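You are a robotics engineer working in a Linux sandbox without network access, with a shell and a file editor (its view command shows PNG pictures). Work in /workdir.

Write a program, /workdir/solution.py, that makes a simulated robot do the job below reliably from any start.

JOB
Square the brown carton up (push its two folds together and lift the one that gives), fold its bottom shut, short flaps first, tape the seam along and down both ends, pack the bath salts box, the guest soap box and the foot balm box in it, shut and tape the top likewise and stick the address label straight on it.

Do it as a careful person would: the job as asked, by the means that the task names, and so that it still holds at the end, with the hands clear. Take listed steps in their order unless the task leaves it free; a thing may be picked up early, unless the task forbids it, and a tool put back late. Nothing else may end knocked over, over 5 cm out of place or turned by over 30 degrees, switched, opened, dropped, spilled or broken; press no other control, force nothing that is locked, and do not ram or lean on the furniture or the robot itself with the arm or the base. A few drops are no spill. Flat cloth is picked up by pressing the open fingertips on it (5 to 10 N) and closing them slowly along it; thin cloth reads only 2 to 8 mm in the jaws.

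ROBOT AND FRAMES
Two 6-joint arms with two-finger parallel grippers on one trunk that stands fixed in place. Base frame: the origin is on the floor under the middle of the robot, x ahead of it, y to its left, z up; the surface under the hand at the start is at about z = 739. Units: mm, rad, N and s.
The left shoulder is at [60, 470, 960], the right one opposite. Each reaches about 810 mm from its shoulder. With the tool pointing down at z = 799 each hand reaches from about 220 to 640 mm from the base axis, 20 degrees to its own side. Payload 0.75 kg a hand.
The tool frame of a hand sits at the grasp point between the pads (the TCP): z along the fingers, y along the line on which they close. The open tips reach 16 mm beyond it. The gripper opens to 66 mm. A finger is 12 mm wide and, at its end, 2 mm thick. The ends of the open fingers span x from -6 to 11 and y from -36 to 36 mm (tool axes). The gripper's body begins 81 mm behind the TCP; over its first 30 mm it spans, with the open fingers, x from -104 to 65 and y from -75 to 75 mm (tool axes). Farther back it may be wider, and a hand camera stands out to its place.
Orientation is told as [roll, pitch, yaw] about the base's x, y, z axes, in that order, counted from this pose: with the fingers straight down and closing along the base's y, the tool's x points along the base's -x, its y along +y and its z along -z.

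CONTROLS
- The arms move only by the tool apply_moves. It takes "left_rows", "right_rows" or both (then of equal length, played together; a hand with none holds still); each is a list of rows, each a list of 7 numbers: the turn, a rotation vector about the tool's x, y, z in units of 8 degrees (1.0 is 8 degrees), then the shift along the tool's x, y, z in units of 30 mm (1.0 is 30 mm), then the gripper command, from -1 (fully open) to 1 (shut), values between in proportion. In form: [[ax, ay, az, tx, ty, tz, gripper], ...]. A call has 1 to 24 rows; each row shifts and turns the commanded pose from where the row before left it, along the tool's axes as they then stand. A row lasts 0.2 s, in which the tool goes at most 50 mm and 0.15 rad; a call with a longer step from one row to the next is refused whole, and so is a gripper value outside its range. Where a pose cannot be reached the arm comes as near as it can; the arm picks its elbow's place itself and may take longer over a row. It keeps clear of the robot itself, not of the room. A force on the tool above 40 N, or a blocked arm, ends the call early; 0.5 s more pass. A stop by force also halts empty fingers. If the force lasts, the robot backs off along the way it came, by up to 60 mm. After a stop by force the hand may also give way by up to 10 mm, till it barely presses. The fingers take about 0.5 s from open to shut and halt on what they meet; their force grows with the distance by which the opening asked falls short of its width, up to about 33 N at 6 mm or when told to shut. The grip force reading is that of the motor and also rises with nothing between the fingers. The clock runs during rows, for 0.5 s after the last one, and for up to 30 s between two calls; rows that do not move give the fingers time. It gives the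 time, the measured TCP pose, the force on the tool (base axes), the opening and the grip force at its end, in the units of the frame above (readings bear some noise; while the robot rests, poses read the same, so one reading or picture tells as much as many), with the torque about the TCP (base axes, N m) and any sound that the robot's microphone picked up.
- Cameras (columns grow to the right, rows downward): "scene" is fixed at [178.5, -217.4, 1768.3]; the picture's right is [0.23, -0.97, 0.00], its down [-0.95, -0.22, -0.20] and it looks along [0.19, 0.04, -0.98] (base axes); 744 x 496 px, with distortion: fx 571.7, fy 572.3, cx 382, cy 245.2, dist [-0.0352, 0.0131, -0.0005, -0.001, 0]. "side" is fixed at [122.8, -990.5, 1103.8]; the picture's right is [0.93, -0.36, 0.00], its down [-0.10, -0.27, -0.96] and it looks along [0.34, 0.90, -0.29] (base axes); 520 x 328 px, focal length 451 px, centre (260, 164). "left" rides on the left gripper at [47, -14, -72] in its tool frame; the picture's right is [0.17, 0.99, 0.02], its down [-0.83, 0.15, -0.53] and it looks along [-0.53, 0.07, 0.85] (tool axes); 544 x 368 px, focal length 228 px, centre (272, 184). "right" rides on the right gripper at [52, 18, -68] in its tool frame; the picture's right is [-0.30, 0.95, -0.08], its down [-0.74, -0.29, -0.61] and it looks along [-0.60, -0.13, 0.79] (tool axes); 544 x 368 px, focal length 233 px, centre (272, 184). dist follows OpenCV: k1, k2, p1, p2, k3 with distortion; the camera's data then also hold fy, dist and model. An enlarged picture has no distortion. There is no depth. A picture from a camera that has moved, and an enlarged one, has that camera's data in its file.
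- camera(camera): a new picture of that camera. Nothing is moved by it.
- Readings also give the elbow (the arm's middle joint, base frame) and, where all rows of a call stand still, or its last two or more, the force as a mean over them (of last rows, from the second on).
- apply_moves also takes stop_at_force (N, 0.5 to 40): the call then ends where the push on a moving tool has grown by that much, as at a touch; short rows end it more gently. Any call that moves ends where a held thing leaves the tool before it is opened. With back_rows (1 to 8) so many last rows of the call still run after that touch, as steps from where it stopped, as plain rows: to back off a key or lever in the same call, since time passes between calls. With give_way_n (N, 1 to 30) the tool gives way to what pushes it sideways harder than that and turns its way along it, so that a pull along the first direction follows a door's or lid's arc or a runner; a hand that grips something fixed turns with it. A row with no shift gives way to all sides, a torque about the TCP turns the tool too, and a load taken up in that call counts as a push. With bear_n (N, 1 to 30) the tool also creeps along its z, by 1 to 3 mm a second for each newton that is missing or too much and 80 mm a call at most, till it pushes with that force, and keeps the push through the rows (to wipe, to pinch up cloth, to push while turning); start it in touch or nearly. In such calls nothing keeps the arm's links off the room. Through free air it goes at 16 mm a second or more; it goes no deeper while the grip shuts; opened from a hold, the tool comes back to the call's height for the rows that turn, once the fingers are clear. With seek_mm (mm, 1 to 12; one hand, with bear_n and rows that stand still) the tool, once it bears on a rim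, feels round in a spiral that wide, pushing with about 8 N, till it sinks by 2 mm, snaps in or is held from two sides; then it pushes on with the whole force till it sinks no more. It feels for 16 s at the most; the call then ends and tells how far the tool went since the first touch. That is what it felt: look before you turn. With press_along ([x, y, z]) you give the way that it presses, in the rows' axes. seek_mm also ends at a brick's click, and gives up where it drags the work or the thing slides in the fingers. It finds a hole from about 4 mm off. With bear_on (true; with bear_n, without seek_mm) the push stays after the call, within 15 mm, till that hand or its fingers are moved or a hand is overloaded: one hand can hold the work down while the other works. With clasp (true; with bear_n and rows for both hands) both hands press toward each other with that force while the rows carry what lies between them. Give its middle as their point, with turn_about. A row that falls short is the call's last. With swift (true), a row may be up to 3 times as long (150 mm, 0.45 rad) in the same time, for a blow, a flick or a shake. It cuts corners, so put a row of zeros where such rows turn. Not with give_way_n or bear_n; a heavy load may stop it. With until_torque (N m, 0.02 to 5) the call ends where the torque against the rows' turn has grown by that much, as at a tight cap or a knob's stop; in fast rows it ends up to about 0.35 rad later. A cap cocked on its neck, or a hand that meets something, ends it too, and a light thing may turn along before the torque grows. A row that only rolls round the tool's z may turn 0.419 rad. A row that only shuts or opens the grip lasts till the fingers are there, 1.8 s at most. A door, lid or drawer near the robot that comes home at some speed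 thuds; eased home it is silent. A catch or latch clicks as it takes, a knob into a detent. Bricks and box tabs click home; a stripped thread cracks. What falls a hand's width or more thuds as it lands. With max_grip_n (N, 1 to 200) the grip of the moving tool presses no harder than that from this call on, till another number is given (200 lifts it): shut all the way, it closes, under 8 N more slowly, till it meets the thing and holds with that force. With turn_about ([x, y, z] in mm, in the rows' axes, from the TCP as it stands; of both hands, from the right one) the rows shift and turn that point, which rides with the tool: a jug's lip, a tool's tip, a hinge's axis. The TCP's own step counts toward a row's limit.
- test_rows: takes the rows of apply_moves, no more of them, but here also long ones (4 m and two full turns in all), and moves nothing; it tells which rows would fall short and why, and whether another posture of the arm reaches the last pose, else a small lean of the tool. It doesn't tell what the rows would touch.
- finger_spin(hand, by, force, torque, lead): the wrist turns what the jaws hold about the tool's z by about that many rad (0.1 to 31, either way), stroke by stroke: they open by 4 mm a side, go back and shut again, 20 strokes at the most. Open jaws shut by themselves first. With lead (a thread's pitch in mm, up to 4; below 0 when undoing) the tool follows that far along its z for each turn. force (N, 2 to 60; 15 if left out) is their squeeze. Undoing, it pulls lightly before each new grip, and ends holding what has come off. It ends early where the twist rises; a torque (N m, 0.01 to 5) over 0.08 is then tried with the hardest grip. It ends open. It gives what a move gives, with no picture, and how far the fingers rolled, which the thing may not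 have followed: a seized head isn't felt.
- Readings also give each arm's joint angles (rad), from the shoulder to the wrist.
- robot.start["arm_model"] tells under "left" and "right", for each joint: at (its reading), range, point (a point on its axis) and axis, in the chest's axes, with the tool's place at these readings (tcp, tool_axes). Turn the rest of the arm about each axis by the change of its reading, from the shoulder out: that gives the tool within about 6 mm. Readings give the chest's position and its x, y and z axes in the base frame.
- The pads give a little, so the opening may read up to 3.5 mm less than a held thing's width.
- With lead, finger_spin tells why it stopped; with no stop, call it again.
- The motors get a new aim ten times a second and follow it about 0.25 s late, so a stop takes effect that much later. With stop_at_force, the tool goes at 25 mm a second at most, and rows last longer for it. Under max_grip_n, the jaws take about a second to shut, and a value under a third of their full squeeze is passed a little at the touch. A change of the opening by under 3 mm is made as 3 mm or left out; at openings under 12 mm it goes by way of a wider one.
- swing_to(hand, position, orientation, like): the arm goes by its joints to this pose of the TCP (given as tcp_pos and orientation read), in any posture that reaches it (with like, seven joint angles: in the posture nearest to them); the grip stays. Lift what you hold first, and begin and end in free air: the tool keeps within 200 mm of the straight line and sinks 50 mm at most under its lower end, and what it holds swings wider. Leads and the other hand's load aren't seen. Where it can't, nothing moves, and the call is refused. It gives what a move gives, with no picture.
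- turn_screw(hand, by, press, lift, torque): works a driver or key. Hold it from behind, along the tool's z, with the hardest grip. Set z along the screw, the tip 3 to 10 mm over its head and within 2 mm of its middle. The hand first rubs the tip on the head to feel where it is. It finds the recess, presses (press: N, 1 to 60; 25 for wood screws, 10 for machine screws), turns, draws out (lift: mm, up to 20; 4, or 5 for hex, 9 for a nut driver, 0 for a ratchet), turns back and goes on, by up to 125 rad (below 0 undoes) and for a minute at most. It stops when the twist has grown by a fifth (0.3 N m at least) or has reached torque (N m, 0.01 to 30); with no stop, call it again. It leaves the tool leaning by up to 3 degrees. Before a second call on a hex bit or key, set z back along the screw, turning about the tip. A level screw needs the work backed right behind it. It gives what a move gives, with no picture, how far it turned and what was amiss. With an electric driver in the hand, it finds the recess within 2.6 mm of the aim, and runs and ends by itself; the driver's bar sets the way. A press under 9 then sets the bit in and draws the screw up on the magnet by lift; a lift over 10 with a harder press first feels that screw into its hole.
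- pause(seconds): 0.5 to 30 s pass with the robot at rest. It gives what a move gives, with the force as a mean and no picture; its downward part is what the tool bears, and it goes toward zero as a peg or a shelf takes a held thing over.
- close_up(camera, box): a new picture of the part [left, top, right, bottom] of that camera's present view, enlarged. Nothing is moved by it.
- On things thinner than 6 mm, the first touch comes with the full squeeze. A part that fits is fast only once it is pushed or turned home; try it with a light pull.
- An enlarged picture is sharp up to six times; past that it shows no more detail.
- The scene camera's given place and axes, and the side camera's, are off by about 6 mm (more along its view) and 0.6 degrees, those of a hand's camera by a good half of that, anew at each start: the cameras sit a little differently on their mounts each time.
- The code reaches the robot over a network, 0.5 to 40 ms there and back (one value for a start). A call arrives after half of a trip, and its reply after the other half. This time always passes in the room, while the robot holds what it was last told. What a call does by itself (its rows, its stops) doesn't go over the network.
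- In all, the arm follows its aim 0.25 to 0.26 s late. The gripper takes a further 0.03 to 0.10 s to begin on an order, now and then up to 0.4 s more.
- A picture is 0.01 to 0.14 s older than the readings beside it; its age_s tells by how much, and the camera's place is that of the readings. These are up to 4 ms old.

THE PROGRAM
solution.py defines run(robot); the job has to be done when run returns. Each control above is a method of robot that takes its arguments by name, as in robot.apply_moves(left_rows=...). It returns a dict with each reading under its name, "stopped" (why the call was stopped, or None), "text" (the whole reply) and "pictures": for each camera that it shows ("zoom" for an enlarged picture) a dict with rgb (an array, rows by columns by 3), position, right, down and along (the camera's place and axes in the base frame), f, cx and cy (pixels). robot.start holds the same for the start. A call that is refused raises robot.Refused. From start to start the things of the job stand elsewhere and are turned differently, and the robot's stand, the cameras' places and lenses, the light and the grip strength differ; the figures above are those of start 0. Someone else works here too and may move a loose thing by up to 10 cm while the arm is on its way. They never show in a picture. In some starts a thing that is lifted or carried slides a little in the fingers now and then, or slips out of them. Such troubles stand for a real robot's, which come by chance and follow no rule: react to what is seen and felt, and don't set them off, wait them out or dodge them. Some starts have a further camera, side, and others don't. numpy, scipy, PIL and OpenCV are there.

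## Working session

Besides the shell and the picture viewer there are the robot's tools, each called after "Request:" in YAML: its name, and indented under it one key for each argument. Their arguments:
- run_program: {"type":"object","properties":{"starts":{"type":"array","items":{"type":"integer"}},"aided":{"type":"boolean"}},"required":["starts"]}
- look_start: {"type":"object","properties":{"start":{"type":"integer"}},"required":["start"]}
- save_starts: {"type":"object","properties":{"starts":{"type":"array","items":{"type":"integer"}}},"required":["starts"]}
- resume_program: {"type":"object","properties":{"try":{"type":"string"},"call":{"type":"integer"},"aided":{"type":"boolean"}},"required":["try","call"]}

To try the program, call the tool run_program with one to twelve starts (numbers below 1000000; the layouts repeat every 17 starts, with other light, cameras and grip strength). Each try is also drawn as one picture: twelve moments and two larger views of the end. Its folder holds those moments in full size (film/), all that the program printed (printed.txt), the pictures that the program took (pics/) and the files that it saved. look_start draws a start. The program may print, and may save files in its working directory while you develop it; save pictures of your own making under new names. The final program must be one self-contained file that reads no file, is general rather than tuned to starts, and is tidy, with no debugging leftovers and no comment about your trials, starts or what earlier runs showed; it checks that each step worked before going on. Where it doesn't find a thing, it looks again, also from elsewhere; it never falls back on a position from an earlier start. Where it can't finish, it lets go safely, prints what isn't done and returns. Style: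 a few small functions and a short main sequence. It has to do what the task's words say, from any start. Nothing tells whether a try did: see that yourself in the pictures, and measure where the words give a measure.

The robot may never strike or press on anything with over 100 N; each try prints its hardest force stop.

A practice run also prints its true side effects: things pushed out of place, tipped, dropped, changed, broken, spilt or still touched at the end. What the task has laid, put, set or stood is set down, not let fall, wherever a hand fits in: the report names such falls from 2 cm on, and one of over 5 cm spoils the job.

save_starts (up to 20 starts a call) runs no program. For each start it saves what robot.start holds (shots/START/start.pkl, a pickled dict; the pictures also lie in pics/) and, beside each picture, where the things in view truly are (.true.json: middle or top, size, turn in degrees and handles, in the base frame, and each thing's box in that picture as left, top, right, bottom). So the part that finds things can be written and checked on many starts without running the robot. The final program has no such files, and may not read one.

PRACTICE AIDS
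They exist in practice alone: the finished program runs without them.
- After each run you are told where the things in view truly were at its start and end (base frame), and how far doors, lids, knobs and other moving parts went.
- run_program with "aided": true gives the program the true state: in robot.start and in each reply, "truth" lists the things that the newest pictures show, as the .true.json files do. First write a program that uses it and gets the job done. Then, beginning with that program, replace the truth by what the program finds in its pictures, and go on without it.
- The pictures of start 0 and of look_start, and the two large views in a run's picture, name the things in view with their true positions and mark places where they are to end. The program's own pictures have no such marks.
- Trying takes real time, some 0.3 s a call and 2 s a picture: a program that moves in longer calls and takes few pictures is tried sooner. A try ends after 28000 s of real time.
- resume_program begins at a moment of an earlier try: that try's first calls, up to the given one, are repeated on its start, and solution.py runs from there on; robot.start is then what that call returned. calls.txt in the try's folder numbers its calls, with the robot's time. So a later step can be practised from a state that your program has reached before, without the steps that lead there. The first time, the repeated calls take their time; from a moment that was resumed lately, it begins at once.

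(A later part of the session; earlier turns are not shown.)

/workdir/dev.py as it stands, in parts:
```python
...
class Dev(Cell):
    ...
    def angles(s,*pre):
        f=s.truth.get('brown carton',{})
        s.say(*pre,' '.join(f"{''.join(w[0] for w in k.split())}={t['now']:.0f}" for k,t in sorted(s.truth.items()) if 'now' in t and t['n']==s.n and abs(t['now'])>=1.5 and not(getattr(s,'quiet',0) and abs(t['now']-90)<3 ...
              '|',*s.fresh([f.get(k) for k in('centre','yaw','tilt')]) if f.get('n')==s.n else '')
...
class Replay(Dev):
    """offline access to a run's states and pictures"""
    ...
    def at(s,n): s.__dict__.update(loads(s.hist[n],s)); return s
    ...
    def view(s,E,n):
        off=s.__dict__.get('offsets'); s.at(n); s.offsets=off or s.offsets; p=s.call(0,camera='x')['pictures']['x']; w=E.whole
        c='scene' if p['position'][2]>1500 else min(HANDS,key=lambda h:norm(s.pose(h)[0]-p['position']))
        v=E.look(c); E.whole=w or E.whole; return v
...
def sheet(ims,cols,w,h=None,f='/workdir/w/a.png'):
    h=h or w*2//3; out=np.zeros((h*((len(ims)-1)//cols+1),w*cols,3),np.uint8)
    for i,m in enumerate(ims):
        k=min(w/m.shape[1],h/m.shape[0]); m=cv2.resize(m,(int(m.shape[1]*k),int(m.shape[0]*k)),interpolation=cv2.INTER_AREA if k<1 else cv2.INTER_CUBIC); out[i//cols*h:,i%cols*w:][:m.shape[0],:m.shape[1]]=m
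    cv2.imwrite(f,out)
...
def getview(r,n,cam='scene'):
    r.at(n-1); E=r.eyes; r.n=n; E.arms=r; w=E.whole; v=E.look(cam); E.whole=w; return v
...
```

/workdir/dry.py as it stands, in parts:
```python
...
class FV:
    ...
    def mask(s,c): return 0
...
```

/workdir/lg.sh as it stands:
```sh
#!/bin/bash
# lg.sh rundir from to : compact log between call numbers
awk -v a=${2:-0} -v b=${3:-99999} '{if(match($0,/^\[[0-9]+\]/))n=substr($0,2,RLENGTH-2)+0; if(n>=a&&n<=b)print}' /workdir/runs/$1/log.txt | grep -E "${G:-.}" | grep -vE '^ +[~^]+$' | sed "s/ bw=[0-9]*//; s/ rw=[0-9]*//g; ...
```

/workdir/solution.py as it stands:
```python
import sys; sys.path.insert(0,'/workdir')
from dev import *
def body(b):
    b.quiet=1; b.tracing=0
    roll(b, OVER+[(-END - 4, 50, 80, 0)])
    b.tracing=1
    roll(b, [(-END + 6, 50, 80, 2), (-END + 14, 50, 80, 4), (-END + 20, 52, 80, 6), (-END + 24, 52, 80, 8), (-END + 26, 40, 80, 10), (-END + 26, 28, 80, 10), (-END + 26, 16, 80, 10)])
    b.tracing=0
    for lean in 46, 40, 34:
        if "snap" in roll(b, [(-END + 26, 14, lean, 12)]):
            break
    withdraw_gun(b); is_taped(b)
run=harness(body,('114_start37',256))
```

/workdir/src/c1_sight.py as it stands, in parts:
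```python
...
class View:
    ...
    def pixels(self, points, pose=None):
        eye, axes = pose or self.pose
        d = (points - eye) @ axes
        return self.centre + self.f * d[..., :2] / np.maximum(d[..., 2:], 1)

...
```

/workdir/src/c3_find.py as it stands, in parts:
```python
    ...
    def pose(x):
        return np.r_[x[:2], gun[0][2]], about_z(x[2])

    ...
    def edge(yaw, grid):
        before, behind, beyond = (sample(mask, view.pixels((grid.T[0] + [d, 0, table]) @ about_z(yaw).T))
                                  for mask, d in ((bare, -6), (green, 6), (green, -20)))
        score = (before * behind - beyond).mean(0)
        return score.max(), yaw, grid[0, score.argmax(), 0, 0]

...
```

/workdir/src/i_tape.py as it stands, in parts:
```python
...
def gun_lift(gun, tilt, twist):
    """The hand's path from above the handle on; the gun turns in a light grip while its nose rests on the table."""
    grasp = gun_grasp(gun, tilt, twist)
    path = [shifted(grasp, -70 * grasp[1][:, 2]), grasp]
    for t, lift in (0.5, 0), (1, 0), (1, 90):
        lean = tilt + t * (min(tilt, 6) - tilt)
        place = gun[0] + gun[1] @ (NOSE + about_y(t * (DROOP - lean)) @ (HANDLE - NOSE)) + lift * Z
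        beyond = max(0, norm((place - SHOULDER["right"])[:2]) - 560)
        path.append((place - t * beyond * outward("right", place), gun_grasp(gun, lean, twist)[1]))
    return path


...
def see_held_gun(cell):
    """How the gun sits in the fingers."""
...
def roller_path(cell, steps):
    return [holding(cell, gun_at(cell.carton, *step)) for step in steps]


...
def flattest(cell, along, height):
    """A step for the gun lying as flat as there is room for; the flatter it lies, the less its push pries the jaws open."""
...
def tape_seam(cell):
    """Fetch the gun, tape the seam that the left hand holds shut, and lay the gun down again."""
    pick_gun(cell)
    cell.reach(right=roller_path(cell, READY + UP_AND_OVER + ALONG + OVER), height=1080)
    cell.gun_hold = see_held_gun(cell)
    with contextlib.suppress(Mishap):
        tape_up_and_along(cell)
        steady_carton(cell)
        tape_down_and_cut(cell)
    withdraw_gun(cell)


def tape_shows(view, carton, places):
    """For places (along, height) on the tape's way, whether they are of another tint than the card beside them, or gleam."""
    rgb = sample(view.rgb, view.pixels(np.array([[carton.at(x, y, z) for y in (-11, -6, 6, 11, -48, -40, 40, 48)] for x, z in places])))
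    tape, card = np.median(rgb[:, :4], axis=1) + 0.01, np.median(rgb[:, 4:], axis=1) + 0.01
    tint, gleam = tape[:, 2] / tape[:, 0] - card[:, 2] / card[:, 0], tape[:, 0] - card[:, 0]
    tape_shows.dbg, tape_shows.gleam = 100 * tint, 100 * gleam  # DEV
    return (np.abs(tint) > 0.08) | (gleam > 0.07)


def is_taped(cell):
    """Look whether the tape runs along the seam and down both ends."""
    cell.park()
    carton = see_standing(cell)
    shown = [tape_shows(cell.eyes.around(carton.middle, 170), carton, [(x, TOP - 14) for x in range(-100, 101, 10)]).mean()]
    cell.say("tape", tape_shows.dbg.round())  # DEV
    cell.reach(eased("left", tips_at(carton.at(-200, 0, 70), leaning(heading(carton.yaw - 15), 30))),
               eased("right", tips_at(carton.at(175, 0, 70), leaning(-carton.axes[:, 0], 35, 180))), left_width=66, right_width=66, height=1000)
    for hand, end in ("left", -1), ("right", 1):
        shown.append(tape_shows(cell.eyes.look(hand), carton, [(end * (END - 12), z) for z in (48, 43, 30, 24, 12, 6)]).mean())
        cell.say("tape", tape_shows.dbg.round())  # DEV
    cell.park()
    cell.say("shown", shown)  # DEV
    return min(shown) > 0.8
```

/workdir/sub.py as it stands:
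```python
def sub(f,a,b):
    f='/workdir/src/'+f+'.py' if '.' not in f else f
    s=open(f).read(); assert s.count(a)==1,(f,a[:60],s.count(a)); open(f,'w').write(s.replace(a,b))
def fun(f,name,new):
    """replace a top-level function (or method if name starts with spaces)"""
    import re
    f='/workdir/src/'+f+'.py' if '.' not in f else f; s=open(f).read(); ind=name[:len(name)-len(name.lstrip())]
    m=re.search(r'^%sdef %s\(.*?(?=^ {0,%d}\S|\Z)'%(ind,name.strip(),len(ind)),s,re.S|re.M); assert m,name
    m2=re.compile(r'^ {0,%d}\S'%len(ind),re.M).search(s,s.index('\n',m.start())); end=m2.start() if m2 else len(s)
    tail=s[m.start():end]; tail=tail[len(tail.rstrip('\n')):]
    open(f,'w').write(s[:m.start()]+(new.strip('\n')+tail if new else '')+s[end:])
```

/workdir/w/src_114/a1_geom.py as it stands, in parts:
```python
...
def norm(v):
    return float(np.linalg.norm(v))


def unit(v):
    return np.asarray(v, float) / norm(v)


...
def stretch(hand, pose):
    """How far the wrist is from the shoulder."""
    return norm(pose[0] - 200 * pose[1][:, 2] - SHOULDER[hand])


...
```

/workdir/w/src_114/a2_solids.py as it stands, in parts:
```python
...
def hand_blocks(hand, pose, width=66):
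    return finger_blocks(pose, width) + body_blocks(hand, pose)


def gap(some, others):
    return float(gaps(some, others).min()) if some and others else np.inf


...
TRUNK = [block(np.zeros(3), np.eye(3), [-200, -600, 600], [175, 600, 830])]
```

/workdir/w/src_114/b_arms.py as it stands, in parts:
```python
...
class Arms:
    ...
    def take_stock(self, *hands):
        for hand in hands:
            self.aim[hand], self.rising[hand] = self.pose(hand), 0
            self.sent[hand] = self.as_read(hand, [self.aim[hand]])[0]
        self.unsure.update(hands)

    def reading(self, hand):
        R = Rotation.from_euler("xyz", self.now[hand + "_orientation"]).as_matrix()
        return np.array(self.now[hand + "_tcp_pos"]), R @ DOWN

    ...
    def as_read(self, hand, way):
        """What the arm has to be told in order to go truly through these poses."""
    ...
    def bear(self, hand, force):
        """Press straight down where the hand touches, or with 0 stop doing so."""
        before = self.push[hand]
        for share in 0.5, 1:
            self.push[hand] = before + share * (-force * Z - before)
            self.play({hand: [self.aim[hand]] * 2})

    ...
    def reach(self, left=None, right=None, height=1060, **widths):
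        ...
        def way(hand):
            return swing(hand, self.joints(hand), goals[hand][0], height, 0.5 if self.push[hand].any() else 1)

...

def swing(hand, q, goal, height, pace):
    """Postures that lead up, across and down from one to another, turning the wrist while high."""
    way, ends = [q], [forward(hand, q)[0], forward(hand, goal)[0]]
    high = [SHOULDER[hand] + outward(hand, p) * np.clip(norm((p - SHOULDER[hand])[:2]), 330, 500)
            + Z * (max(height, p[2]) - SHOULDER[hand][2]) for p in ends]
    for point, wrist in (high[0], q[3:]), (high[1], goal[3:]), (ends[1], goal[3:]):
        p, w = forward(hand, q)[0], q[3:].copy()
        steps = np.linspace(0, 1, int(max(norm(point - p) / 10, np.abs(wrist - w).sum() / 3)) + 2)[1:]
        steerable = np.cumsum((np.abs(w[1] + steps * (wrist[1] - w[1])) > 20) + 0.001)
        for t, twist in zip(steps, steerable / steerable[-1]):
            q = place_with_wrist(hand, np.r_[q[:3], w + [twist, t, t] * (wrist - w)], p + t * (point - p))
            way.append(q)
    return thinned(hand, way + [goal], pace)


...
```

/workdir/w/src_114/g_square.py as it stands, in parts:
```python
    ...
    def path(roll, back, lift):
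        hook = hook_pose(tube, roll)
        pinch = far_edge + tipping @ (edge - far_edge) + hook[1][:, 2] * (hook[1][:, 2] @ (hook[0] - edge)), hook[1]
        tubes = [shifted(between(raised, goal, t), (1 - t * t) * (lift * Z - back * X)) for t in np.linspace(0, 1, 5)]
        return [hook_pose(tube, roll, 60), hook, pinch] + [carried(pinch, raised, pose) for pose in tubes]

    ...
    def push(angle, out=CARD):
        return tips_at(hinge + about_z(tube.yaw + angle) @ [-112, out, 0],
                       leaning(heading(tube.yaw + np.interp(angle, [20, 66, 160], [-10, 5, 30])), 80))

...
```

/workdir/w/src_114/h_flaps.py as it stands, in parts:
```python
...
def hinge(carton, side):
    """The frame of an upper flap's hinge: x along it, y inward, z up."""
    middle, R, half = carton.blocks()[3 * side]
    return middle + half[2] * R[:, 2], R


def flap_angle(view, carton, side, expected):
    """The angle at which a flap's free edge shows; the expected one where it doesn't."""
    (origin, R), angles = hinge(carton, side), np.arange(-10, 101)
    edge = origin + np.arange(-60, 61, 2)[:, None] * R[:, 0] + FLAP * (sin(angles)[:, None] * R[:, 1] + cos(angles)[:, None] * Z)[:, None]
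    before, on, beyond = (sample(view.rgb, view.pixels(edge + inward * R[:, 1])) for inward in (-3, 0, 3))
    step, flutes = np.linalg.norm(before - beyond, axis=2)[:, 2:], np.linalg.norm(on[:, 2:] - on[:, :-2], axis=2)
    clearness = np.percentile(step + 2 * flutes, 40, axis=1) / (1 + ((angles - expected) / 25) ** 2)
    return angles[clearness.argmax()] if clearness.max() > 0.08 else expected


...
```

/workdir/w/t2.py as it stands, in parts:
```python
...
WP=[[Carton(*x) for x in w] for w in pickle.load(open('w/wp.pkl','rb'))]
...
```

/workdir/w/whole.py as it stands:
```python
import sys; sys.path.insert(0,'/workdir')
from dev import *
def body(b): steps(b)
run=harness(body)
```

```bash
cd /workdir && export OMP_NUM_THREADS=1; cat src/e_cell.py; python3 w/h.py 114_start37 371 382 r | cut -c1-190;  python3 w/h.py 114_start46 607 616 r | cut -c1-190; G='.' W=170 ./lg.sh 114_start46 600 660 | sed 's/np.float64//g' | head -30
```

```text
# ---------------------------------------------------------------- the robot at its table

LOOKOUTS = ("left", 400), ("left", 150), ("right", -200), ("right", -470), ("right", -700)


def best(options, margins, enough, what):
    """The first option whose margins (mm or degrees) are all enough, else the one with the widest."""
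    widest, choice = -np.inf, None
    for option in options:
        least = np.inf
        for margin in margins(option):
            least = min(least, margin)
            if least <= widest:
                break
        if least > widest:
            widest, choice = least, option
        if widest >= enough:
            break
    if widest < -5:
        raise NoRoom(f"there is no room to {what}")
    return choice


class Cell(Arms):
    """The arms, their eyes and what has been seen."""

    def __init__(self, robot):
        super().__init__(robot)
        self.eyes, self.table, self.edges = Eyes(self), TABLE, None
        self.flat = self.carton = self.gun = self.gun_home = self.gun_hold = self.label = self.workplace = None
        self.solids = {"trunk": TRUNK}

    def obstacles(self, *but):
        return [b for name, blocks in self.solids.items() if name not in but for b in blocks]

    def on_table(self, point):
        return min(inward @ point - distance for inward, distance in self.edges)

    def margins(self, hand, path, obstacles, width=66):
        """The room that a hand has on a path: in its joints, to the obstacles and over the table."""
        yield best_posture(hand, path)[1] + 5
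        for pose in path:
            blocks = hand_blocks(hand, pose, width)
            yield min(gap(blocks, obstacles), min(c[2] - np.abs(R[2]) @ h for c, R, h in blocks[8:]) - self.table + 5)

    def park(self, *hands):
        if goals := {h: PARK[h] for h in hands or HANDS if norm(self.aim[h][0] - PARK[h][0]) > 1}:
            self.reach(**goals)

    def seek(self, what, finder, near, radius):
        """Look for a thing; failing that, again with the free arms out of the way, then with their cameras."""
        found, free = finder(self.eyes.around(near, radius)), [hand for hand in HANDS if not self.push[hand].any()]
        if found is None and free:
            self.park(*free)
            found = finder(self.eyes.around(near, radius + 120))
        for hand, y in sorted(LOOKOUTS, key=lambda lookout: abs(lookout[1] - near[1])):
            if found is None and hand in free:
                self.reach(**{hand: tips_at([np.clip(near[0] - 130, 300, 420), y, 1040], DOWN)})
                found = finder(self.eyes.look(hand))
                self.park(hand)
        if found is None:
            raise Failed(f"the {what} is not to be seen")
        return found

    def see_box(self, name):
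        near, radius = (self.solids[name][0][0], 200) if self.solids.get(name) else (np.array([450, 110, self.table]), 340)
        self.solids[name] = [self.seek(name + " box", lambda v: find_box(v, name, self.table), near, radius)]
        return self.solids[name][0]

    def see_gun(self):
        near, radius = (self.gun[0], 260) if self.solids.get("gun") else (np.array([520, -520, self.table]), 360)
        self.gun = self.seek("tape gun", lambda v: find_gun(v, self.table), near, radius)
        self.solids["gun"] = gun_blocks(self.gun)

    def holds(self, hand):
        return self.grip[hand] == 1 and self.width(hand) > 1

    def holds_gun(self):
        return self.holds("right") and self.solids.get("gun") == []

    def see_label(self, near, radius):
        self.label = self.seek("address label", lambda v: find_label(v, self.table + 75), near, radius)
        self.solids["feeder"] = [block(*self.label, [-33, -60, -75], [85, 60, 0]), label_block(self.label)]


def survey(cell):
    """Calibrate arms and cameras on the flat carton, then find everything else."""
    cameras = {h: (R.T @ (eye - p), R.T @ axes) for h in HANDS
               for (p, R), (eye, axes) in [(cell.pose(h), View(cell.robot.start["pictures"][h], 1).pose)]}
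    cell.park()
    whole = cell.eyes.look()
    flat = cell.seek("flat carton", lambda v: find_flat(v, TABLE), np.array([450, -230, TABLE]), 380)
    middle = lying(*flat[:2], TABLE, flat[2]).middle
    views = [cell.eyes.around(middle, 250)]
    for hand in HANDS:
        for q in viewpoints(hand, cameras[hand], middle, cell.joints(hand)):
            cell.reach(**{hand: forward(hand, q)}, height=980)
            views.append(cell.eyes.look(hand))
        cell.park(hand)
    cell.flat, cell.table = calibrate(cell, cell.eyes, views, flat)
    whole.pose = corrected(whole, cell.eyes.mount["scene"], None)
    cell.edges, cell.solids["leaflet"] = find_table(whole, cell.table), find_leaflet(whole, cell.table)
    cell.see_gun()
    cell.gun_home = cell.gun
    cell.see_label(np.array([560, 120, cell.table]), 300)
    for name in BOXES:
        cell.see_box(name)


def let_go(cell):
    """Set down what the hands hold and take them out of the way."""
    cell.bear("left", 0)
    if cell.holds_gun():
        put_gun(cell, cell.gun)
    cell.push["right"] = 0 * Z
    for hand in filter(cell.holds, HANDS):
        cell.shift(**{hand: (cell.table + 10 - cell.tips(hand)[2]) * Z}, stop_at_force=12)
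    cell.jaws(left=66, right=66)
    cell.shift(70 * Z, 70 * Z)
    cell.park()


def persistent(step):
    """Makes a step, which has to begin with a look at its things, start anew after a mishap."""
    def repeated(cell, *arguments):
        for _ in range(4):
            try:
                return step(cell, *arguments)
            except Mishap:
                cell.say("MISHAP", step.__name__, traceback.format_exc().split("\n")[-2], re.findall(r", in (\w+)", traceback.format_exc())[1:])  # DEV
                let_go(cell)
        return step(cell, *arguments)

    return repeated
371 r [ 514 -637  749] e [1 0 1] 0 F [1 0 2] q [-20  41  86   0  52 161] w 66.1
372 r [ 513 -637  748] e [0 0 0] 0 F [0 0 2] q [-20  41  86   0  52 161] w 22.1
373 r [ 579 -637  871] e [-2  1 -4] 1 F [-10   3  -2] q [-18  43  56   0  81 163] w 22.1
374 r [ 580 -637  872] e [-2  1 -3] 0 F [-2  0 -2] q [-18  43  56   0  81 163] w 21.8
375 r [ 580 -637  958] e [-2  1 -7] 1 F [-13   3  -7] q [-18  43  40   0  98 163] w 21.8
376 r [ 568 -633  949] e [0 0 0] 0 F [-11   3  -6] q [-18  42  44   0  98 163] w 21.8
377 r [ 557 -629  963] e [0 0 0] 0 F [-3  1 -6] q [-18  38  48   0  97 163] w 21.8
378 r [ 544 -565 1075] e [-16  61 110] 50 F [13 -3  0] q [-15  21  57   9  93 119] w 21.8
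379 r [ 547 -489 1080] e [-11 133 115] 110 F [12 -2  0] q [-12  18  63  21  89  63] w 21.8
380 r [ 548 -415 1084] e [ -9 206 118] 168 F [11 -2 -1] q [-8 17 68 34 85  7] w 21.8
381 r [ 603 -343 1088] e [ 1 -2  5] 2 F [-10   0  -8] q [ -2  28  55  44  82 -39] w 21.8
382 r [ 604 -342 1087] e [ 2 -1  3] 1 F [-5  0 -4] q [ -2  28  54  45  82 -39] w 21.8
607 r [ 621 -677  741] e [-1  2 -4] 0 F [-1  0 -2] q [-24  65  41  10  72 103] w 65.8
608 r [ 621 -678  741] e [-1  1 -4] 0 F [-3  2 -1] q [-24  65  41  10  71 102] w 25.2
609 r [ 614 -612  851] e [-1  1 -4] 1 F [ 4 -3 -6] q [-17  50  49   6  80 112] w 22.9
610 r [ 614 -612  851] e [-1  1 -4] 1 F [ 0  0 -7] q [-17  50  49   6  80 112] w 22.0
611 r [ 613 -613  938] e [-2  1 -7] 1 F [-13   4  -7] q [-17  50  31   6  97 113] w 21.8
612 r [ 597 -608  918] e [0 0 0] 0 F [-9  2 -7] q [-17  49  38   5  97 113] w 21.8
613 r [ 587 -607  915] e [0 0 0] 0 F [-10   3  -6] q [-17  47  41   5  96 113] w 21.8
614 r [ 550 -543 1072] e [-41  61 156] 43 F [12 -4  1] q [-15  19  61  14  88  78] w 21.8
615 r [ 550 -470 1072] e [-40 132 155] 93 F [10 -2 -1] q [-11  14  72  27  79  29] w 21.8
616 r [ 553 -361 1073] e [-38 239 155] 161 F [ 8 -1 -2] q [ -4  10  85  46  66 -43] w 21.8
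[603] seen [406 -160 -50 93 90 90 90 90] [74] [402 -161 787] | [458 -109 785 -50 89]
[603] seen [405 -158 -49 92 81 23 64 100] [75] [402 -161 787]
[603] held [1 4 5]
[605] gun (array([1 -10 0]) (-1335124754505798)) [84]
[612] STOP ['stopped in row 3 (right hand): the force on the tool passed its limit at 40 N (the readings are from after the stop); the commanded pose is now the measured 
[613] STOP ['stopped in row 4 (right hand): the force on the tool passed its limit at 40 N (the readings are from after the stop); the commanded pose is now the measured 
[619] hold [-1 0 -1 -0 -0 -0] [61]
[621] rip
[622] rip rip
[623] rip rip
[627] felt [39 4 0]
[628] rip rip rip
[635] rip
[638] rip
[639] rip snap rip
[640] snap
[658] seen [403 -160 -50 92 90 90 90 90] [52] [400 -161 786] | [458 -110 783 -51 87]
[658] seen [403 -160 -50 92 90 90 90 90] [52] [400 -161 786]
[658] seen [403 -160 -50 92 90 90 90 90] [52] [400 -161 786]
[658] seen [403 -160 -50 92 90 90 90 90] [52] [400 -161 786]
[658] seen [410 -167 -50 78 90 90 90 90] [46] [400 -161 786]
[658] seen [781 -2 -50 90 90 90 90 90] [0] [400 -161 786]
[658] seen [781 -2 -50 60 90 90 90 90] [0] [400 -161 786]
[658] seen [781 -2 -109 90 90 90 90 90] [0] [400 -161 786]
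[658] seen [781 -2 -109 60 90 90 90 90] [0] [400 -161 786]
[659] tape [-38 -37 -37 -37 -37 -37 -37 -37 -37 -37 -37 -37 -37 -37 -37 -37 -37 -36 -35 -35 -36]
```

```bash
cd /workdir && export OMP_NUM_THREADS=1; python3 - <<'E'
from sub import *
sub('b_arms','''            self.sent[hand] = self.as_read(hand, [self.aim[hand]])[0]
''','''            self.sent[hand] = self.reading(hand) if self.push[hand][2] < 0 else self.as_read(hand, [self.aim[hand]])[0]
''')
sub('b_arms','np.clip(norm((p - SHOULDER[hand])[:2]), 330, 500)','np.clip(norm((p - SHOULDER[hand])[:2]), 330, far)')
sub('b_arms','''(max(height, p[2]) - SHOULDER[hand][2]) for p in ends]''','''(max(height, p[2]) - SHOULDER[hand][2]) for p in ends]''')
sub('b_arms','''def swing(hand, q, goal, height, pace):
    """Postures that lead up, across and down from one to another, turning the wrist while high."""
''','''def swing(hand, q, goal, height, loaded):
    """Postures that lead up, across and down from one to another, turning the wrist while high."""
    far, pace = (460, 0.5) if loaded else (500, 1)
''')
sub('b_arms','height, 0.5 if self.push[hand].any() else 1)','height, self.push[hand].any())')
sub('i_tape','''        beyond = max(0, norm((place - SHOULDER["right"])[:2]) - 560)
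''','''        beyond = max(0, norm((place - SHOULDER["right"])[:2]) - 560 + lift / 3)
''')
sub('i_tape','''    cell.gun_hold = see_held_gun(cell)
    with''','''    cell.gun_hold = see_held_gun(cell)
    cell.bear("left", 14)  # any stop of an arm has taken the load off
    with''')
E
grep -n "swing(" src/*.py dry.py w/*.py | grep -v "^w/final" | head; G='seen|MISHAP|STOP|\[[0-9]+\] [0-9]' W=150 ./lg.sh 114_start35 455 600 | sed 's/np.float64//g' | head -70
```

```text
src/b_arms.py:156:            return swing(hand, self.joints(hand), goals[hand][0], height, self.push[hand].any())
src/b_arms.py:184:def swing(hand, q, goal, height, loaded):
[463] seen [412 -162 -51 91 0 23 0 24] [85] [413 -163 785]
[463] seen [413 -162 -51 91 0 0 0 23] [79] [413 -163 785]
[472] seen [412 -161 -51 91 0 63 0 55] [89] [413 -163 785]
[472] seen [412 -161 -51 91 0 29 0 54] [83] [413 -163 785]
[479] STOP ['stopped in row 1 (right hand): the held thing left the tool; the commanded pose is now the measured one']
[479] 19 [1 9 -29] ltf=150 rtf=64
[485] seen [411 -161 -50 91 0 63 0 76] [84] [412 -164 785]
[485] seen [411 -161 -50 91 0 63 0 61] [84] [412 -164 785]
[492] STOP ['stopped in row 1 (right hand): the held thing left the tool; the commanded pose is now the measured one']
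[492] 19 [-2 13 -29] rtf=151 | [466 -110 785 -51 90]
[497] seen [406 -157 -51 91 0 89 0 71] [82] [407 -160 785]
[497] seen [406 -157 -51 91 0 88 0 72] [82] [407 -160 785]
[497] MISHAP fold_flaps dev.Mishap: the short flaps would not stay down ['fold_flaps' 'fold_short_flaps']
[504] seen [405 -157 -51 91 0 89 0 69] [82] [407 -160 785]
[511] 20 [2 8 -29] ltf=149 | [463 -110 785 -51 90]
[515] seen [403 -157 -50 91 0 89 0 75] [82] [404 -160 785]
[515] seen [403 -158 -50 91 0 88 0 68] [84] [404 -160 785]
[522] STOP ['stopped in row 1 (right hand): the held thing left the tool; the commanded pose is now the measured one']
[522] 19 [-1 6 -29] rtf=151 | [461 -112 785 -51 90]
[527] seen [401 -159 -50 91 0 90 0 71] [83] [403 -162 785]
[527] seen [401 -159 -50 92 0 89 0 70] [83] [403 -162 785]
[527] MISHAP fold_flaps dev.Mishap: the short flaps would not stay down ['fold_flaps' 'fold_short_flaps']
[534] seen [401 -159 -50 91 0 90 0 70] [84] [403 -162 785]
[541] 20 [0 8 -29] ltf=150
[545] seen [400 -159 -50 91 0 90 0 77] [84] [401 -161 785] | [459 -111 785 -50 90]
[545] seen [400 -159 -50 91 0 90 0 70] [84] [401 -161 785]
[552] 18 [-1 10 -29] rtf=153 | [455 -109 785 -51 90]
[556] seen [396 -157 -50 91 0 91 0 73] [86] [397 -159 785]
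[556] seen [396 -157 -50 92 0 91 0 73] [86] [397 -159 785]
[556] MISHAP fold_flaps dev.Mishap: the short flaps would not stay down ['fold_flaps' 'fold_short_flaps']
[562] seen [396 -157 -50 92 0 91 0 71] [85] [397 -159 785]
[569] 20 [1 8 -29] ltf=149
[573] seen [394 -157 -50 92 0 91 0 77] [86] [395 -159 785] | [453 -108 785 -50 90]
[573] seen [394 -157 -50 92 0 91 0 74] [87] [395 -159 785]
[586] seen [409 -162 -50 91 0 91 0 78] [85] [410 -165 785] | [468 -114 785 -50 90]
[586] seen [409 -162 -50 92 0 91 0 77] [85] [410 -165 785]
[593] STOP ['stopped in row 1 (right hand): the held thing left the tool; the commanded pose is now the measured one']
[593] 19 [-1 7 -29] rtf=152
[599] seen [407 -163 -50 92 0 91 0 74] [86] [409 -165 785]
[599] seen [407 -163 -50 92 0 91 0 74] [86] [409 -165 785]
[599] MISHAP fold_flaps dev.Mishap: the short flaps would not stay down ['fold_flaps' 'fold_short_flaps']
```

```bash
cd /workdir && export OMP_NUM_THREADS=1; python3 - <<'E'
from dev import *
r=Replay('114_start35'); ims=[]
for n in 472,504:
    v=getview(r,n); r.at(n); c=r.carton
    im=((v.rgb*1.15).clip(0,1)*255).astype(np.uint8)[...,::-1].copy()
    o,R=hinge(c,LEFT)
    for a,col in (55,(0,255,0)),(70,(255,0,0)),(90,(0,0,255)):
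        for p in v.pixels(np.array([o+x*R[:,0]+FLAP*(sin(a)*R[:,1]+cos(a)*Z) for x in (-70,70)])).round().astype(int): cv2.circle(im,tuple(map(int,p)),2,col,-1)
    h,w=im.shape[:2]; ims.append(im[h//5:4*h//5,w//5:4*w//5])
sheet(ims,2,600,500)
E
```

```text
(no output)
```

View /workdir/w/a.png

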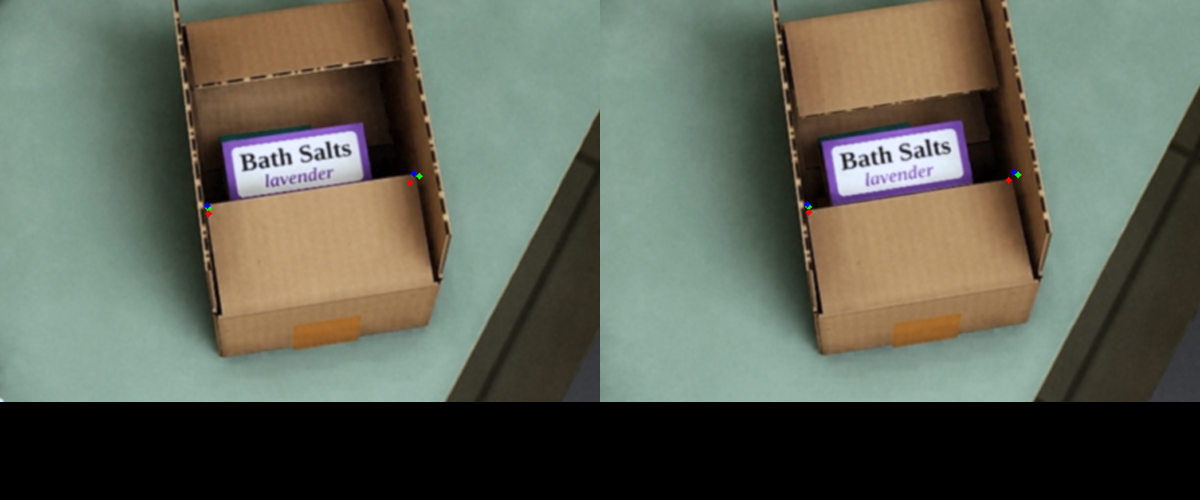

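```bash
cd /workdir && export OMP_NUM_THREADS=1; python3 - <<'E'
from sub import *
sub('h_flaps','''    return angles[clearness.argmax()] if clearness.max() > 0.08 else expected
''','''    seen = edge[clearness.argmax(), 30]
    apart = np.linalg.norm(np.cross(edge[:, 30] - seen, unit(seen - view.pose[0])), axis=1)  # small where angles look alike
    return angles[np.hypot(apart / 2.5, (angles - expected) / 12).argmin()] if clearness.max() > 0.08 else expected
''')
sub('i_tape','''    return (np.abs(tint) > 0.08) | (gleam > 0.07)
''','''    return (np.abs(tint) > 0.08) | (gleam > np.where(np.array(places)[:, 1] > 50, 0.045, 0.07))
''')
E
cat > /tmp/t.py <<'E'
import sys; sys.path[:0]=['/workdir']
from dev import *
np.set_printoptions(precision=0)
for d in sorted(glob.glob('/workdir/runs/114*')):
  L=open(d+'/log.txt').read(); r=Replay(d)
  for sh in list(re.finditer(r'\[(\d+)\] tape.*\n\[(\d+)\] tape.*\n.*shown',L))[:2]:
    out=[]
    for h,e,n in ('left',-1,int(sh[1])),('right',1,int(sh[2])):
        v=getview(r,n,h); tape_shows(v,r.carton,[(e*(END-12),z) for z in (48,43,38,30,24,18,12,6,0)])
        out.append(' '.join('%d'%x for x in tape_shows.dbg))
    print(d[-2:],'t' if r.carton.flaps[4] else 'b',' | '.join(out))
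E
python3 /tmp/t.py
```

```text
22 b -41 -38 -37 -36 -34 -34 -32 -32 -31 | 36 -25 -22 -22 -24 -24 -22 -24 -23
22 t -1 -1 -1 -1 0 -1 0 -25 -34 | 10 -1 0 -25 -26 -24 -26 -26 -23
34 b -48 -43 -43 -41 -40 -41 -39 -39 -39 | -21 -19 -19 -20 -18 -18 -1 -2 0
34 t -48 -43 -40 -39 -40 -39 -37 -37 -37 | -22 -24 -25 -26 -26 -22 -4 3 0
35 b -39 -35 -33 -33 -32 -31 -31 -30 -29 | 18 -20 -21 -20 -21 -20 -17 -1 0
35 t -36 -33 -32 -31 -31 -31 -30 -30 -30 | 11 -21 -22 -22 -22 -21 -15 0 0
37 b 0 0 1 1 1 1 0 0 0 | 9 3 0 -10 -20 -21 -18 -3 1
37 b -42 -38 -36 -37 -35 -36 -34 -1 0 | -21 0 -1 -23 -19 -17 -4 0 0
38 b -49 -42 -42 -40 -37 -39 -37 -1 0 | -25 -24 -23 -23 -23 -22 -1 0 0
38 t -41 -40 -38 -37 -37 -37 -36 -35 -36 | -25 -24 -26 -27 -27 -21 0 0 1
40 b -47 -43 -41 -40 -38 -38 -38 -37 -37 | -22 -22 -21 -20 -21 -21 -22 -21 -21
40 t -44 -39 -40 -39 -38 -37 -37 -36 -36 | -26 -23 -22 -23 -24 -23 -6 -24 -24
41 b -50 -43 -41 -39 -39 -38 -25 1 1 | 9 -15 -23 -22 -21 -22 -19 -6 -1
46 b -36 -33 -34 -32 -31 -30 -30 -28 -28 | -2 0 0 -16 -18 -20 -20 -18 -18
46 b -34 -34 -34 -33 -31 -30 -28 -28 -28 | 14 -18 -18 -18 -17 -18 -17 -17 -18
47 b -44 -41 -39 -37 -36 -35 -34 -34 -33 | 29 22 -18 -27 -28 -26 -26 -19 0
47 t -39 -39 -37 -37 -36 -36 -35 -35 -35 | 40 16 -27 -27 -27 -26 -25 -8 0
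48 b -46 -40 -40 -37 -36 -35 -34 -34 -34 | -36 -30 -29 -26 -28 -27 -11 0 0
48 b -44 -40 -39 -37 -36 -36 -35 -34 -33 | -37 -29 -28 -28 -27 -27 -13 0 0
49 b -41 -40 -40 -37 -36 -34 -33 -33 -34 | 38 -24 -26 -26 -25 -26 -19 0 0
49 t -41 -37 -37 -37 -35 -36 -36 -36 -37 | 42 -22 -24 -23 -23 -23 -20 0 0
```

```bash
cd /workdir && export OMP_NUM_THREADS=1; python3 - <<'E'
from sub import *
sub('i_tape','for z in (48, 43, 30, 24, 12, 6)]','for z in range(23, 44, 5)]')
E
cp w/whole.py solution.py; timeout 500 python3 dry.py 0 2>&1 | tail -20 | cut -c1-200; cat src/k_pack.py; grep -n "FV" dry.py | head
```

```text
0: t=458 calls=280  File "/workdir/src/k_pack.py", line 41, in is_packed inside = view.pixels(carton.middle + np.mgrid[-90:91:2, -70:71:2, :1].T[0] @ carton.axes.T) AttributeError: 'FV' object has no 


# ---------------------------------------------------------------- packing

# For each box: where its bottom is let go (along, across, up), and how it is gripped (ahead of its middle, deep, tilt).
# The bath salts lie on the other two, so that the ends stay free for the short flaps to swing in.
STOWAGE = {"guest soap": ((-30, 25, 17), (10, 12, 25)),
           "foot balm": ((29, 24, 15), (10, 15, 25)),
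           "bath salts": ((4, 6, 48), (15, 20, 15))}


def packing_grasp(name, box):
    (middle, R, half), (ahead, deep, tilt) = box, STOWAGE[name][1]
    return tips_at(middle + R @ [ahead, 0, half[2] - deep], leaning(R[:, 0], tilt))


def turned_away(box):
    """The same box with its x pointing away from the right shoulder."""
    return box[0], box[1] @ about_z(180 * (box[1][:, 0] @ outward("right", box[0]) < 0)), box[2]


def packing_margins(cell, name, box):
    grasp = packing_grasp(name, turned_away(box))
    yield 592 - stretch("right", shifted(grasp, 110 * Z))
    yield gap(body_blocks("right", grasp), cell.solids["carton"]) - 18
    yield from cell.margins("right", [shifted(grasp, 110 * Z), grasp], cell.obstacles(name))


def stowing_path(carton, name, half):
    """The right hand's way down between the flaps with a box, leaning toward the middle."""
    along, across, up = STOWAGE[name][0]
    grasp, axes = packing_grasp(name, (*ORIGIN, half)), carton.axes @ about_y(-along / 5) @ about_z(90)
    return [carried(grasp, ORIGIN, (carton.at(along, y, z + half[2] - HALF_HEIGHT[0] - CARD / 2), axes))
            for y, z in ((0, 205), (across / 2, 160), (across, 115), (across, up))]


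def is_packed(cell, name):
    """Whether a box shows in the carton. A part of it will do, unless its colour is near that of the card."""
    carton, colour = keep_in_place(cell), BOXES[name][0]
    cell.solids["carton"], view = carton.blocks(), cell.eyes.around(carton.middle, 170)
    inside = view.pixels(carton.middle + np.mgrid[-90:91:2, -70:71:2, :1].T[0] @ carton.axes.T)
    if abs(colour[0] - BROWN[0]) > 90 and sample(view.mask(colour), inside).mean() > 0.012:
        return True
    return (np.abs(carton.axes.T @ (cell.see_box(name)[0] - carton.middle))[:2] < [LONG / 2, WIDE / 2]).all()


def hand_over(cell, name):
    """Bring a box within the right hand's reach with the left one, which sets others aside if they take up the room."""
    spots = sorted(itertools.product(range(260, 520, 15), range(-10, 170, 15), range(-45, 31, 15)),
                   key=lambda s: norm(np.subtract(s, [335, 80, -15])))
    spots = [(x, y, bearing(outward("right", np.array([x, y, 0]))) + askew + end) for x, y, askew in spots for end in (0, 180)]
    for again in range(5):
        if min(packing_margins(cell, name, cell.solids[name][0])) > (-3 if again else 5):
            return
        if again:
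            clear_boxes(cell, [block(cell.table * Z, np.eye(3), [300, 20, 0], [430, 150, 60])], name)
        with contextlib.suppress(NoRoom):
            move_box(cell, name, spots, [], lambda spot: packing_margins(cell, name, spot))
        cell.park("left")
        cell.see_box(name)
    raise Failed(f"the {name} box is out of reach")


@persistent
def pack_box(cell, name):
    """Put a box in with the right hand; if that is stopped on the way, it takes the box back."""
    if is_packed(cell, name):
        return
    hand_over(cell, name)
    box, (grasp, _) = pick_box(cell, "right", name, lambda box: [packing_grasp(name, turned_away(box))] * 2)
    above, path = shifted(grasp, 200 * Z - 30 * outward("right", box[0])), stowing_path(cell.carton, name, box[2])
    cell.move(right=above)
    cell.reach(right=path, height=1030)
    cell.settle(right=path[0])
    cell.trace = lambda i: [cell.carton.axes.T @ (p - cell.carton.middle) + 52.4 * Z for p in (cell.tips("right"), np.array(cell.truth[name + " box"]["centre"]))] + [cell.truth[name + " box"].get("tilt"), cell.truth[name + " box"]["n"], cell.now["right_force"]]  # DEV
    if cell.move(right=[cell.leading("right", pose) for pose in path[1:]], speed=70):
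        cell.jaws(right=min(cell.width("right") + 9, 66))
        cell.move(right=path[::-1], speed=100)
    else:
        cell.move(right=path[0], speed=100)
        cell.reach(right=[above, grasp], height=1030)
        lower_box(cell, "right", grasp)
        cell.move(right=above)
    if not is_packed(cell, name):
        raise Mishap(f"the {name} box is not in the carton")


def pack(cell):
    for name in STOWAGE:
        pack_box(cell, name)
        cell.solids[name] = []
    cell.solids["carton"] = []
5:class FV:
16:dev.Eyes.look=dev.Eyes.around=lambda *a,**k:FV()
```

```bash
cd /workdir && export OMP_NUM_THREADS=1; sed -n 1,45p dry.py | cut -c1-220
```

```text
"""dry run of solution.py on an ideal robot with blind (stubbed) vision. usage: dry.py  (resume state)  |  import: mock(cell)"""
import sys,os,re,pickle,inspect; sys.path.insert(0,'/workdir'); os.makedirs('/workdir/w/dry',exist_ok=True); os.chdir('/workdir/w/dry')
import dev
from dev import *
class FV:
    pose=(np.array([200,-200,1700.]),np.eye(3)); hiding=[]
    def mask(s,c): return 0
dev.fit=lambda sc,guess,*a,**k:(np.array(guess,float),np.ones(4))
_pin,_sl=dev.pin_ledge,dev.see_lying
dev.slip_under=lambda c,f:c.move(right=[fold_pose(f,0,o) for o in (28,0)])
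dev.pin_ledge=lambda c,a:c.move([pin_pose(flat_frame(c,c.flat),a,0,h) for h in (45,4)])
dev.see_lying=lambda c,angles,f:_sl(c,[19] if len(angles)>1 else angles,f)
dev.tape_shows=lambda *a:np.ones(3); dev.tape_shows.dbg=np.ones(1)
dev.patches=lambda *a:[]; dev.refind_label=lambda v,l:l
dev.flap_angle=lambda v,c,s,e:e
dev.Eyes.look=dev.Eyes.around=lambda *a,**k:FV()
class Mock:
    Refused=ValueError
    def __init__(s,c):
        s.c=c; s.now=dict(c.now); s.aim=dict(c.sent); s.q={h:c.joints(h)-c.offsets[h] for h in HANDS}; s.bad={}; s.t=0; s.hold=2.5
        dev.find_box=lambda v,name,floor:(c.solids[name] or [c.carton])[0]; dev.refind_box=lambda v,n,b,f:b; dev.find_gun=lambda v,t:c.gun; dev.refind_gun=lambda v,g:g; dev.refind_gun.dbg=0,0; dev.find_label=lambda v,h,s
    def flag(s,kind,val):
        st=[f'{f.function}:{f.lineno}' for f in inspect.stack(0) if '/src/' in f.filename and 'b_arms' not in f.filename or f.function=='body'][:2]
        k=(kind,'<'.join(st)); s.bad[k]=min(s.bad.get(k,999),val)
    def apply_moves(s,**kw):
        for i in range(max(len(kw.get(h+'_rows',[])) for h in HANDS)):
            s.t+=.2
            for h in HANDS:
                if h+'_rows' not in kw: continue
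                p,R=s.aim[h]; r=np.array(kw[h+'_rows'][i]); assert norm(r[:3])*8<=8.6 and norm(r[3:6])*30<=50
                s.aim[h]=p,R=p+R@r[3:6]*30,R@turn(r[:3],8); q=nearest(h,(p,R),s.q[h])
                if q is None: s.flag(h+' far',598-norm(p-200*R[:,2]-SHOULDER[h]))
                else:
                    s.q[h]=q; room=min(*(q-LIMITS[:,0]),*(LIMITS[:,1]-q))
                    if room<0: s.flag(h+' j%d'%(1+np.argmin(np.minimum(q-LIMITS[:,0],LIMITS[:,1]-q))),room)
                if s.c.push[h].any(): p,R=nudged(h,(p,R),s.q[h],-force_lead(h,s.q[h],s.c.push[h])-friction_lead(h,s.q[h],s.c.rising[h],s.c.push[h][2]))
                q=np.radians(s.q[h]*([-1,1,1,-1,1,-1] if h=='left' else 1)); w=33*(1-r[6])
                fs=[f.function for f in inspect.stack(0)] if w<1 else []
                if w<1: w=50 if 'pick_box' in fs else 21 if 'pick_gun' in fs else s.now[h+'_grip_width'] if s.now[h+'_grip_width'] in(50,21) else 2.5
                s.now.update({h+'_tcp_pos':list(p),h+'_orientation':list(Rotation.from_matrix(R@DOWN).as_euler('xyz')),h+'_grip_width':w,h+'_joint angles':list(np.insert(q,2,0))})
                if i%2==0 and r[:6].any():
                    B=hand_blocks(h,(p,R),w); o=HANDS[h=='left']
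                    g=gap(B,hand_blocks(o,s.aim[o],s.now[o+'_grip_width']))
                    if g<int(os.environ.get('AA',4)): s.flag('arm-arm',g)
                    for k,b in [(k,b) for k,b in s.c.solids.items() if b and len(b[0])==3]:
```

```bash
cd /workdir && export OMP_NUM_THREADS=1; python3 - <<'E'
s=open('dry.py').read()
s=s.replace("    def mask(s,c): return 0\n","    def mask(s,c): return 0\n    def pixels(s,p): return 0\ndev.sample=lambda *a:np.zeros(1)\n")
open('dry.py','w').write(s)
E
timeout 560 python3 dry.py 2>&1 | tail -40 | cut -c1-260
```

```text
0: t=974 calls=610 left trunk 13 pick_box:40<move_box:79; left feeder -1 steady_carton:197<tape_seam:240; left feeder 1 steady_carton:198<tape_seam:240; right trunk -5 roll:160<tape_down_and_cut:215; left feeder -1 lift_left_hand:178<withdraw_gun:224 
1: t=897 calls=549 right trunk 5 roll:160<tape_down_and_cut:215 
2: t=924 calls=582 right trunk -11 roll:160<tape_down_and_cut:215 
3: t=853 calls=530 left trunk 14 pick_box:37<move_box:79; left trunk 14 pick_box:38<move_box:79; left trunk 13 pick_box:40<move_box:79; right trunk -4 roll:160<tape_down_and_cut:215 
4: t=891 calls=552 right trunk -3 roll:160<tape_down_and_cut:215 
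5: t=860 calls=548 right trunk -10 roll:160<tape_down_and_cut:215 
6: t=932 calls=570 right trunk 3 roll:160<tape_down_and_cut:215 
7: t=906 calls=551 left trunk 9 pick_box:37<move_box:79; left trunk 9 pick_box:38<move_box:79; left trunk 8 pick_box:40<move_box:79; left trunk 16 turn_long_flap:160<fold_long_flap:173; right trunk 4 roll:160<tape_down_and_cut:215 
8: t=873 calls=540 right far -0 put_gun:70<withdraw_gun:229; right trunk -5 roll:160<tape_down_and_cut:215 
9: t=876 calls=549 right trunk -4 roll:160<tape_down_and_cut:215 
10: t=868 calls=545 left j2 -0 pick_box:40<move_box:79; left trunk 15 turn_long_flap:160<fold_long_flap:173; right trunk 3 roll:160<tape_down_and_cut:215 
11: t=955 calls=588 left trunk 13 turn_long_flap:160<fold_long_flap:173; right trunk 8 roll:160<tape_down_and_cut:215 
12: t=855 calls=537 left trunk 15 turn_long_flap:160<fold_long_flap:173; right trunk 3 roll:160<tape_down_and_cut:215 
13: t=866 calls=540 right trunk -11 roll:160<tape_down_and_cut:215 
14: t=961 calls=596 right leaflet -3 shove:100<slide_flat:120; left trunk 16 turn_long_flap:160<fold_long_flap:173; left feeder -16 steady_carton:197<tape_seam:240; left feeder -11 steady_carton:198<tape_seam:240; right trunk 4 roll:160<tape_down_and_cut:215; 
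15: t=881 calls=546 left trunk 11 turn_long_flap:160<fold_long_flap:173; left j2 -1 steady_carton:198<tape_seam:240; right trunk -9 roll:160<tape_down_and_cut:215; left j2 -0 lift_left_hand:178<withdraw_gun:224 
16: t=861 calls=532 right trunk -4 roll:160<tape_down_and_cut:215 
```

```bash
cd /workdir && export OMP_NUM_THREADS=1; sed -n 45,52p dry.py | cut -c1-220; cat src/a2_solids.py | sed -n 1,60p; cat > /tmp/t.py <<'E'
import sys; sys.path[:0]=['/workdir','/workdir/w']
from t2 import *
import types
for k in 1,2:
  for c in WP[k]:
    cell=types.SimpleNamespace(carton=c,gun_hold=USUAL_HOLD)
    S=[flattest(cell,*s) for s in DOWNWARD]
    print(c.middle,[(s[2],round(gap(hand_blocks('right',p),TRUNK)),round(stretch('right',p))) for s,p in zip(S,roller_path(cell,S))])
E
python3 /tmp/t.py
```

```text
                    g=gap(B,hand_blocks(o,s.aim[o],s.now[o+'_grip_width']))
                    if g<int(os.environ.get('AA',4)): s.flag('arm-arm',g)
                    for k,b in [(k,b) for k,b in s.c.solids.items() if b and len(b[0])==3]:
                        g=gap(B[8:] if k in BOXES or k=='gun' else B,b)
                        if g<(16 if k=='trunk' else -21 if k=='carton' and h=='right' and p[1]<-60 else -9 if k=='feeder' and abs(R[2,1])>.7 else 3): s.flag(h+' '+k,g)
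        return {**s.now,'t':s.t,'text':'t: heard: rip, snap','stopped':None}
    def pause(s,seconds): s.t+=seconds; return {**s.now,'t':s.t,'text':'t:','stopped':None}
    def swing_to(s,**k): return s.pause(0)

# ---------------------------------------------------------------- solids, as lists of blocks

def block(origin, R, low, high):
    low, high = np.asarray(low, float), np.asarray(high, float)
    return origin + R @ (low + high) / 2, R, np.abs(high - low) / 2


def finger_blocks(pose, width):
    slices = (4, 16, 8, 5), (-14, 4, 14, 11), (-34, -14, 21, 18), (-75, -34, 29, 22)
    return [block(*pose, [-x, s * width / 2, low], [x, s * (width / 2 + y), high])
            for low, high, x, y in slices for s in (1, -1)]


def body_blocks(hand, pose):
    """The gripper's body with its cameras, the wrist and the forearm."""
    parts = (([-30, -75, -100], [30, 75, -77]), ([-112, -26, -138], [15, 26, -95]),
             ([15, -28, -90], [68, 28, -64]), ([-36, -36, -225], [36, 36, -125]))
    blocks = [block(*pose, *part) for part in parts]
    for q in postures(hand, pose)[:1]:
        blocks.append(block(pose[0] - 200 * pose[1][:, 2], about_z(q[0]) @ about_y(q[1] + q[2]),
                            [-30, -30, -300], [30, 30, 20]))
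    return blocks


def gaps(some, others):
    """How far each block is at least from each of the others; below 0 they overlap."""
    ca, Ra, ha = (np.array(v)[:, None] for v in zip(*some))
    cb, Rb, hb = (np.array(v)[None] for v in zip(*others))
    A, B = np.broadcast_arrays(Ra.swapaxes(-1, -2), Rb.swapaxes(-1, -2))
    across = np.cross(A[:, :, :, None], B[:, :, None]).reshape(*A.shape[:2], 9, 3) + 1e-9
    axes = np.concatenate([A, B, across / np.linalg.norm(across, axis=-1, keepdims=True)], axis=2)
    spans = sum((np.abs(axes @ R) * h[:, :, None]).sum(-1) for R, h in ((Ra, ha), (Rb, hb)))
    return (np.abs((axes * (ca - cb)[:, :, None]).sum(-1)) - spans).max(-1)


def hand_blocks(hand, pose, width=66):
    return finger_blocks(pose, width) + body_blocks(hand, pose)


def gap(some, others):
    return float(gaps(some, others).min()) if some and others else np.inf


def corners(blocks):
    return np.array([c + R @ (h * s) for c, R, h in blocks for s in itertools.product((1, -1), repeat=3)])


TRUNK = [block(np.zeros(3), np.eye(3), [-200, -600, 600], [175, 600, 830])]
[ 405. -175.  859.] [(80, 79, 543), (80, 79, 527), (80, 77, 519), (80, 65, 516), (80, 53, 515), (80, 41, 513)]
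[ 415. -165.  784.] [(72, 37, 567), (76, 21, 556), (76, 19, 548), (72, 23, 540), (70, 19, 536), (66, 23, 528)]
[ 405. -175.  860.] [(80, 80, 543), (80, 80, 527), (80, 78, 519), (80, 66, 516), (80, 54, 515), (80, 42, 513)]
[ 415. -165.  785.] [(72, 38, 567), (76, 22, 556), (76, 20, 548), (72, 24, 540), (70, 20, 536), (66, 24, 528)]
```

```bash
cd /workdir && export OMP_NUM_THREADS=1; python3 - <<'E'
from sub import *
fun('i_tape','flattest','''def flattest(cell, along, height):
    """A step with the gun as flat as there is room for; the flatter it lies, the less its push pries the jaws open."""
    steps = [(along, height, lean, 4) for lean in range(80, 59, -2)]
    return next((step for step, pose in zip(steps, roller_path(cell, steps))
                 if gap(hand_blocks("right", pose), TRUNK) > 18 and stretch("right", pose) < 562), steps[-1])
''')
E
timeout 200 python3 dry.py 1 2>&1 | tail -40 | cut -c1-260; cp w/whole.py solution.py; rm -rf w/src_119; cp -r src w/src_119
```

```text
1: t=897 calls=549 right trunk 5 roll:160<tape_down_and_cut:213 
```

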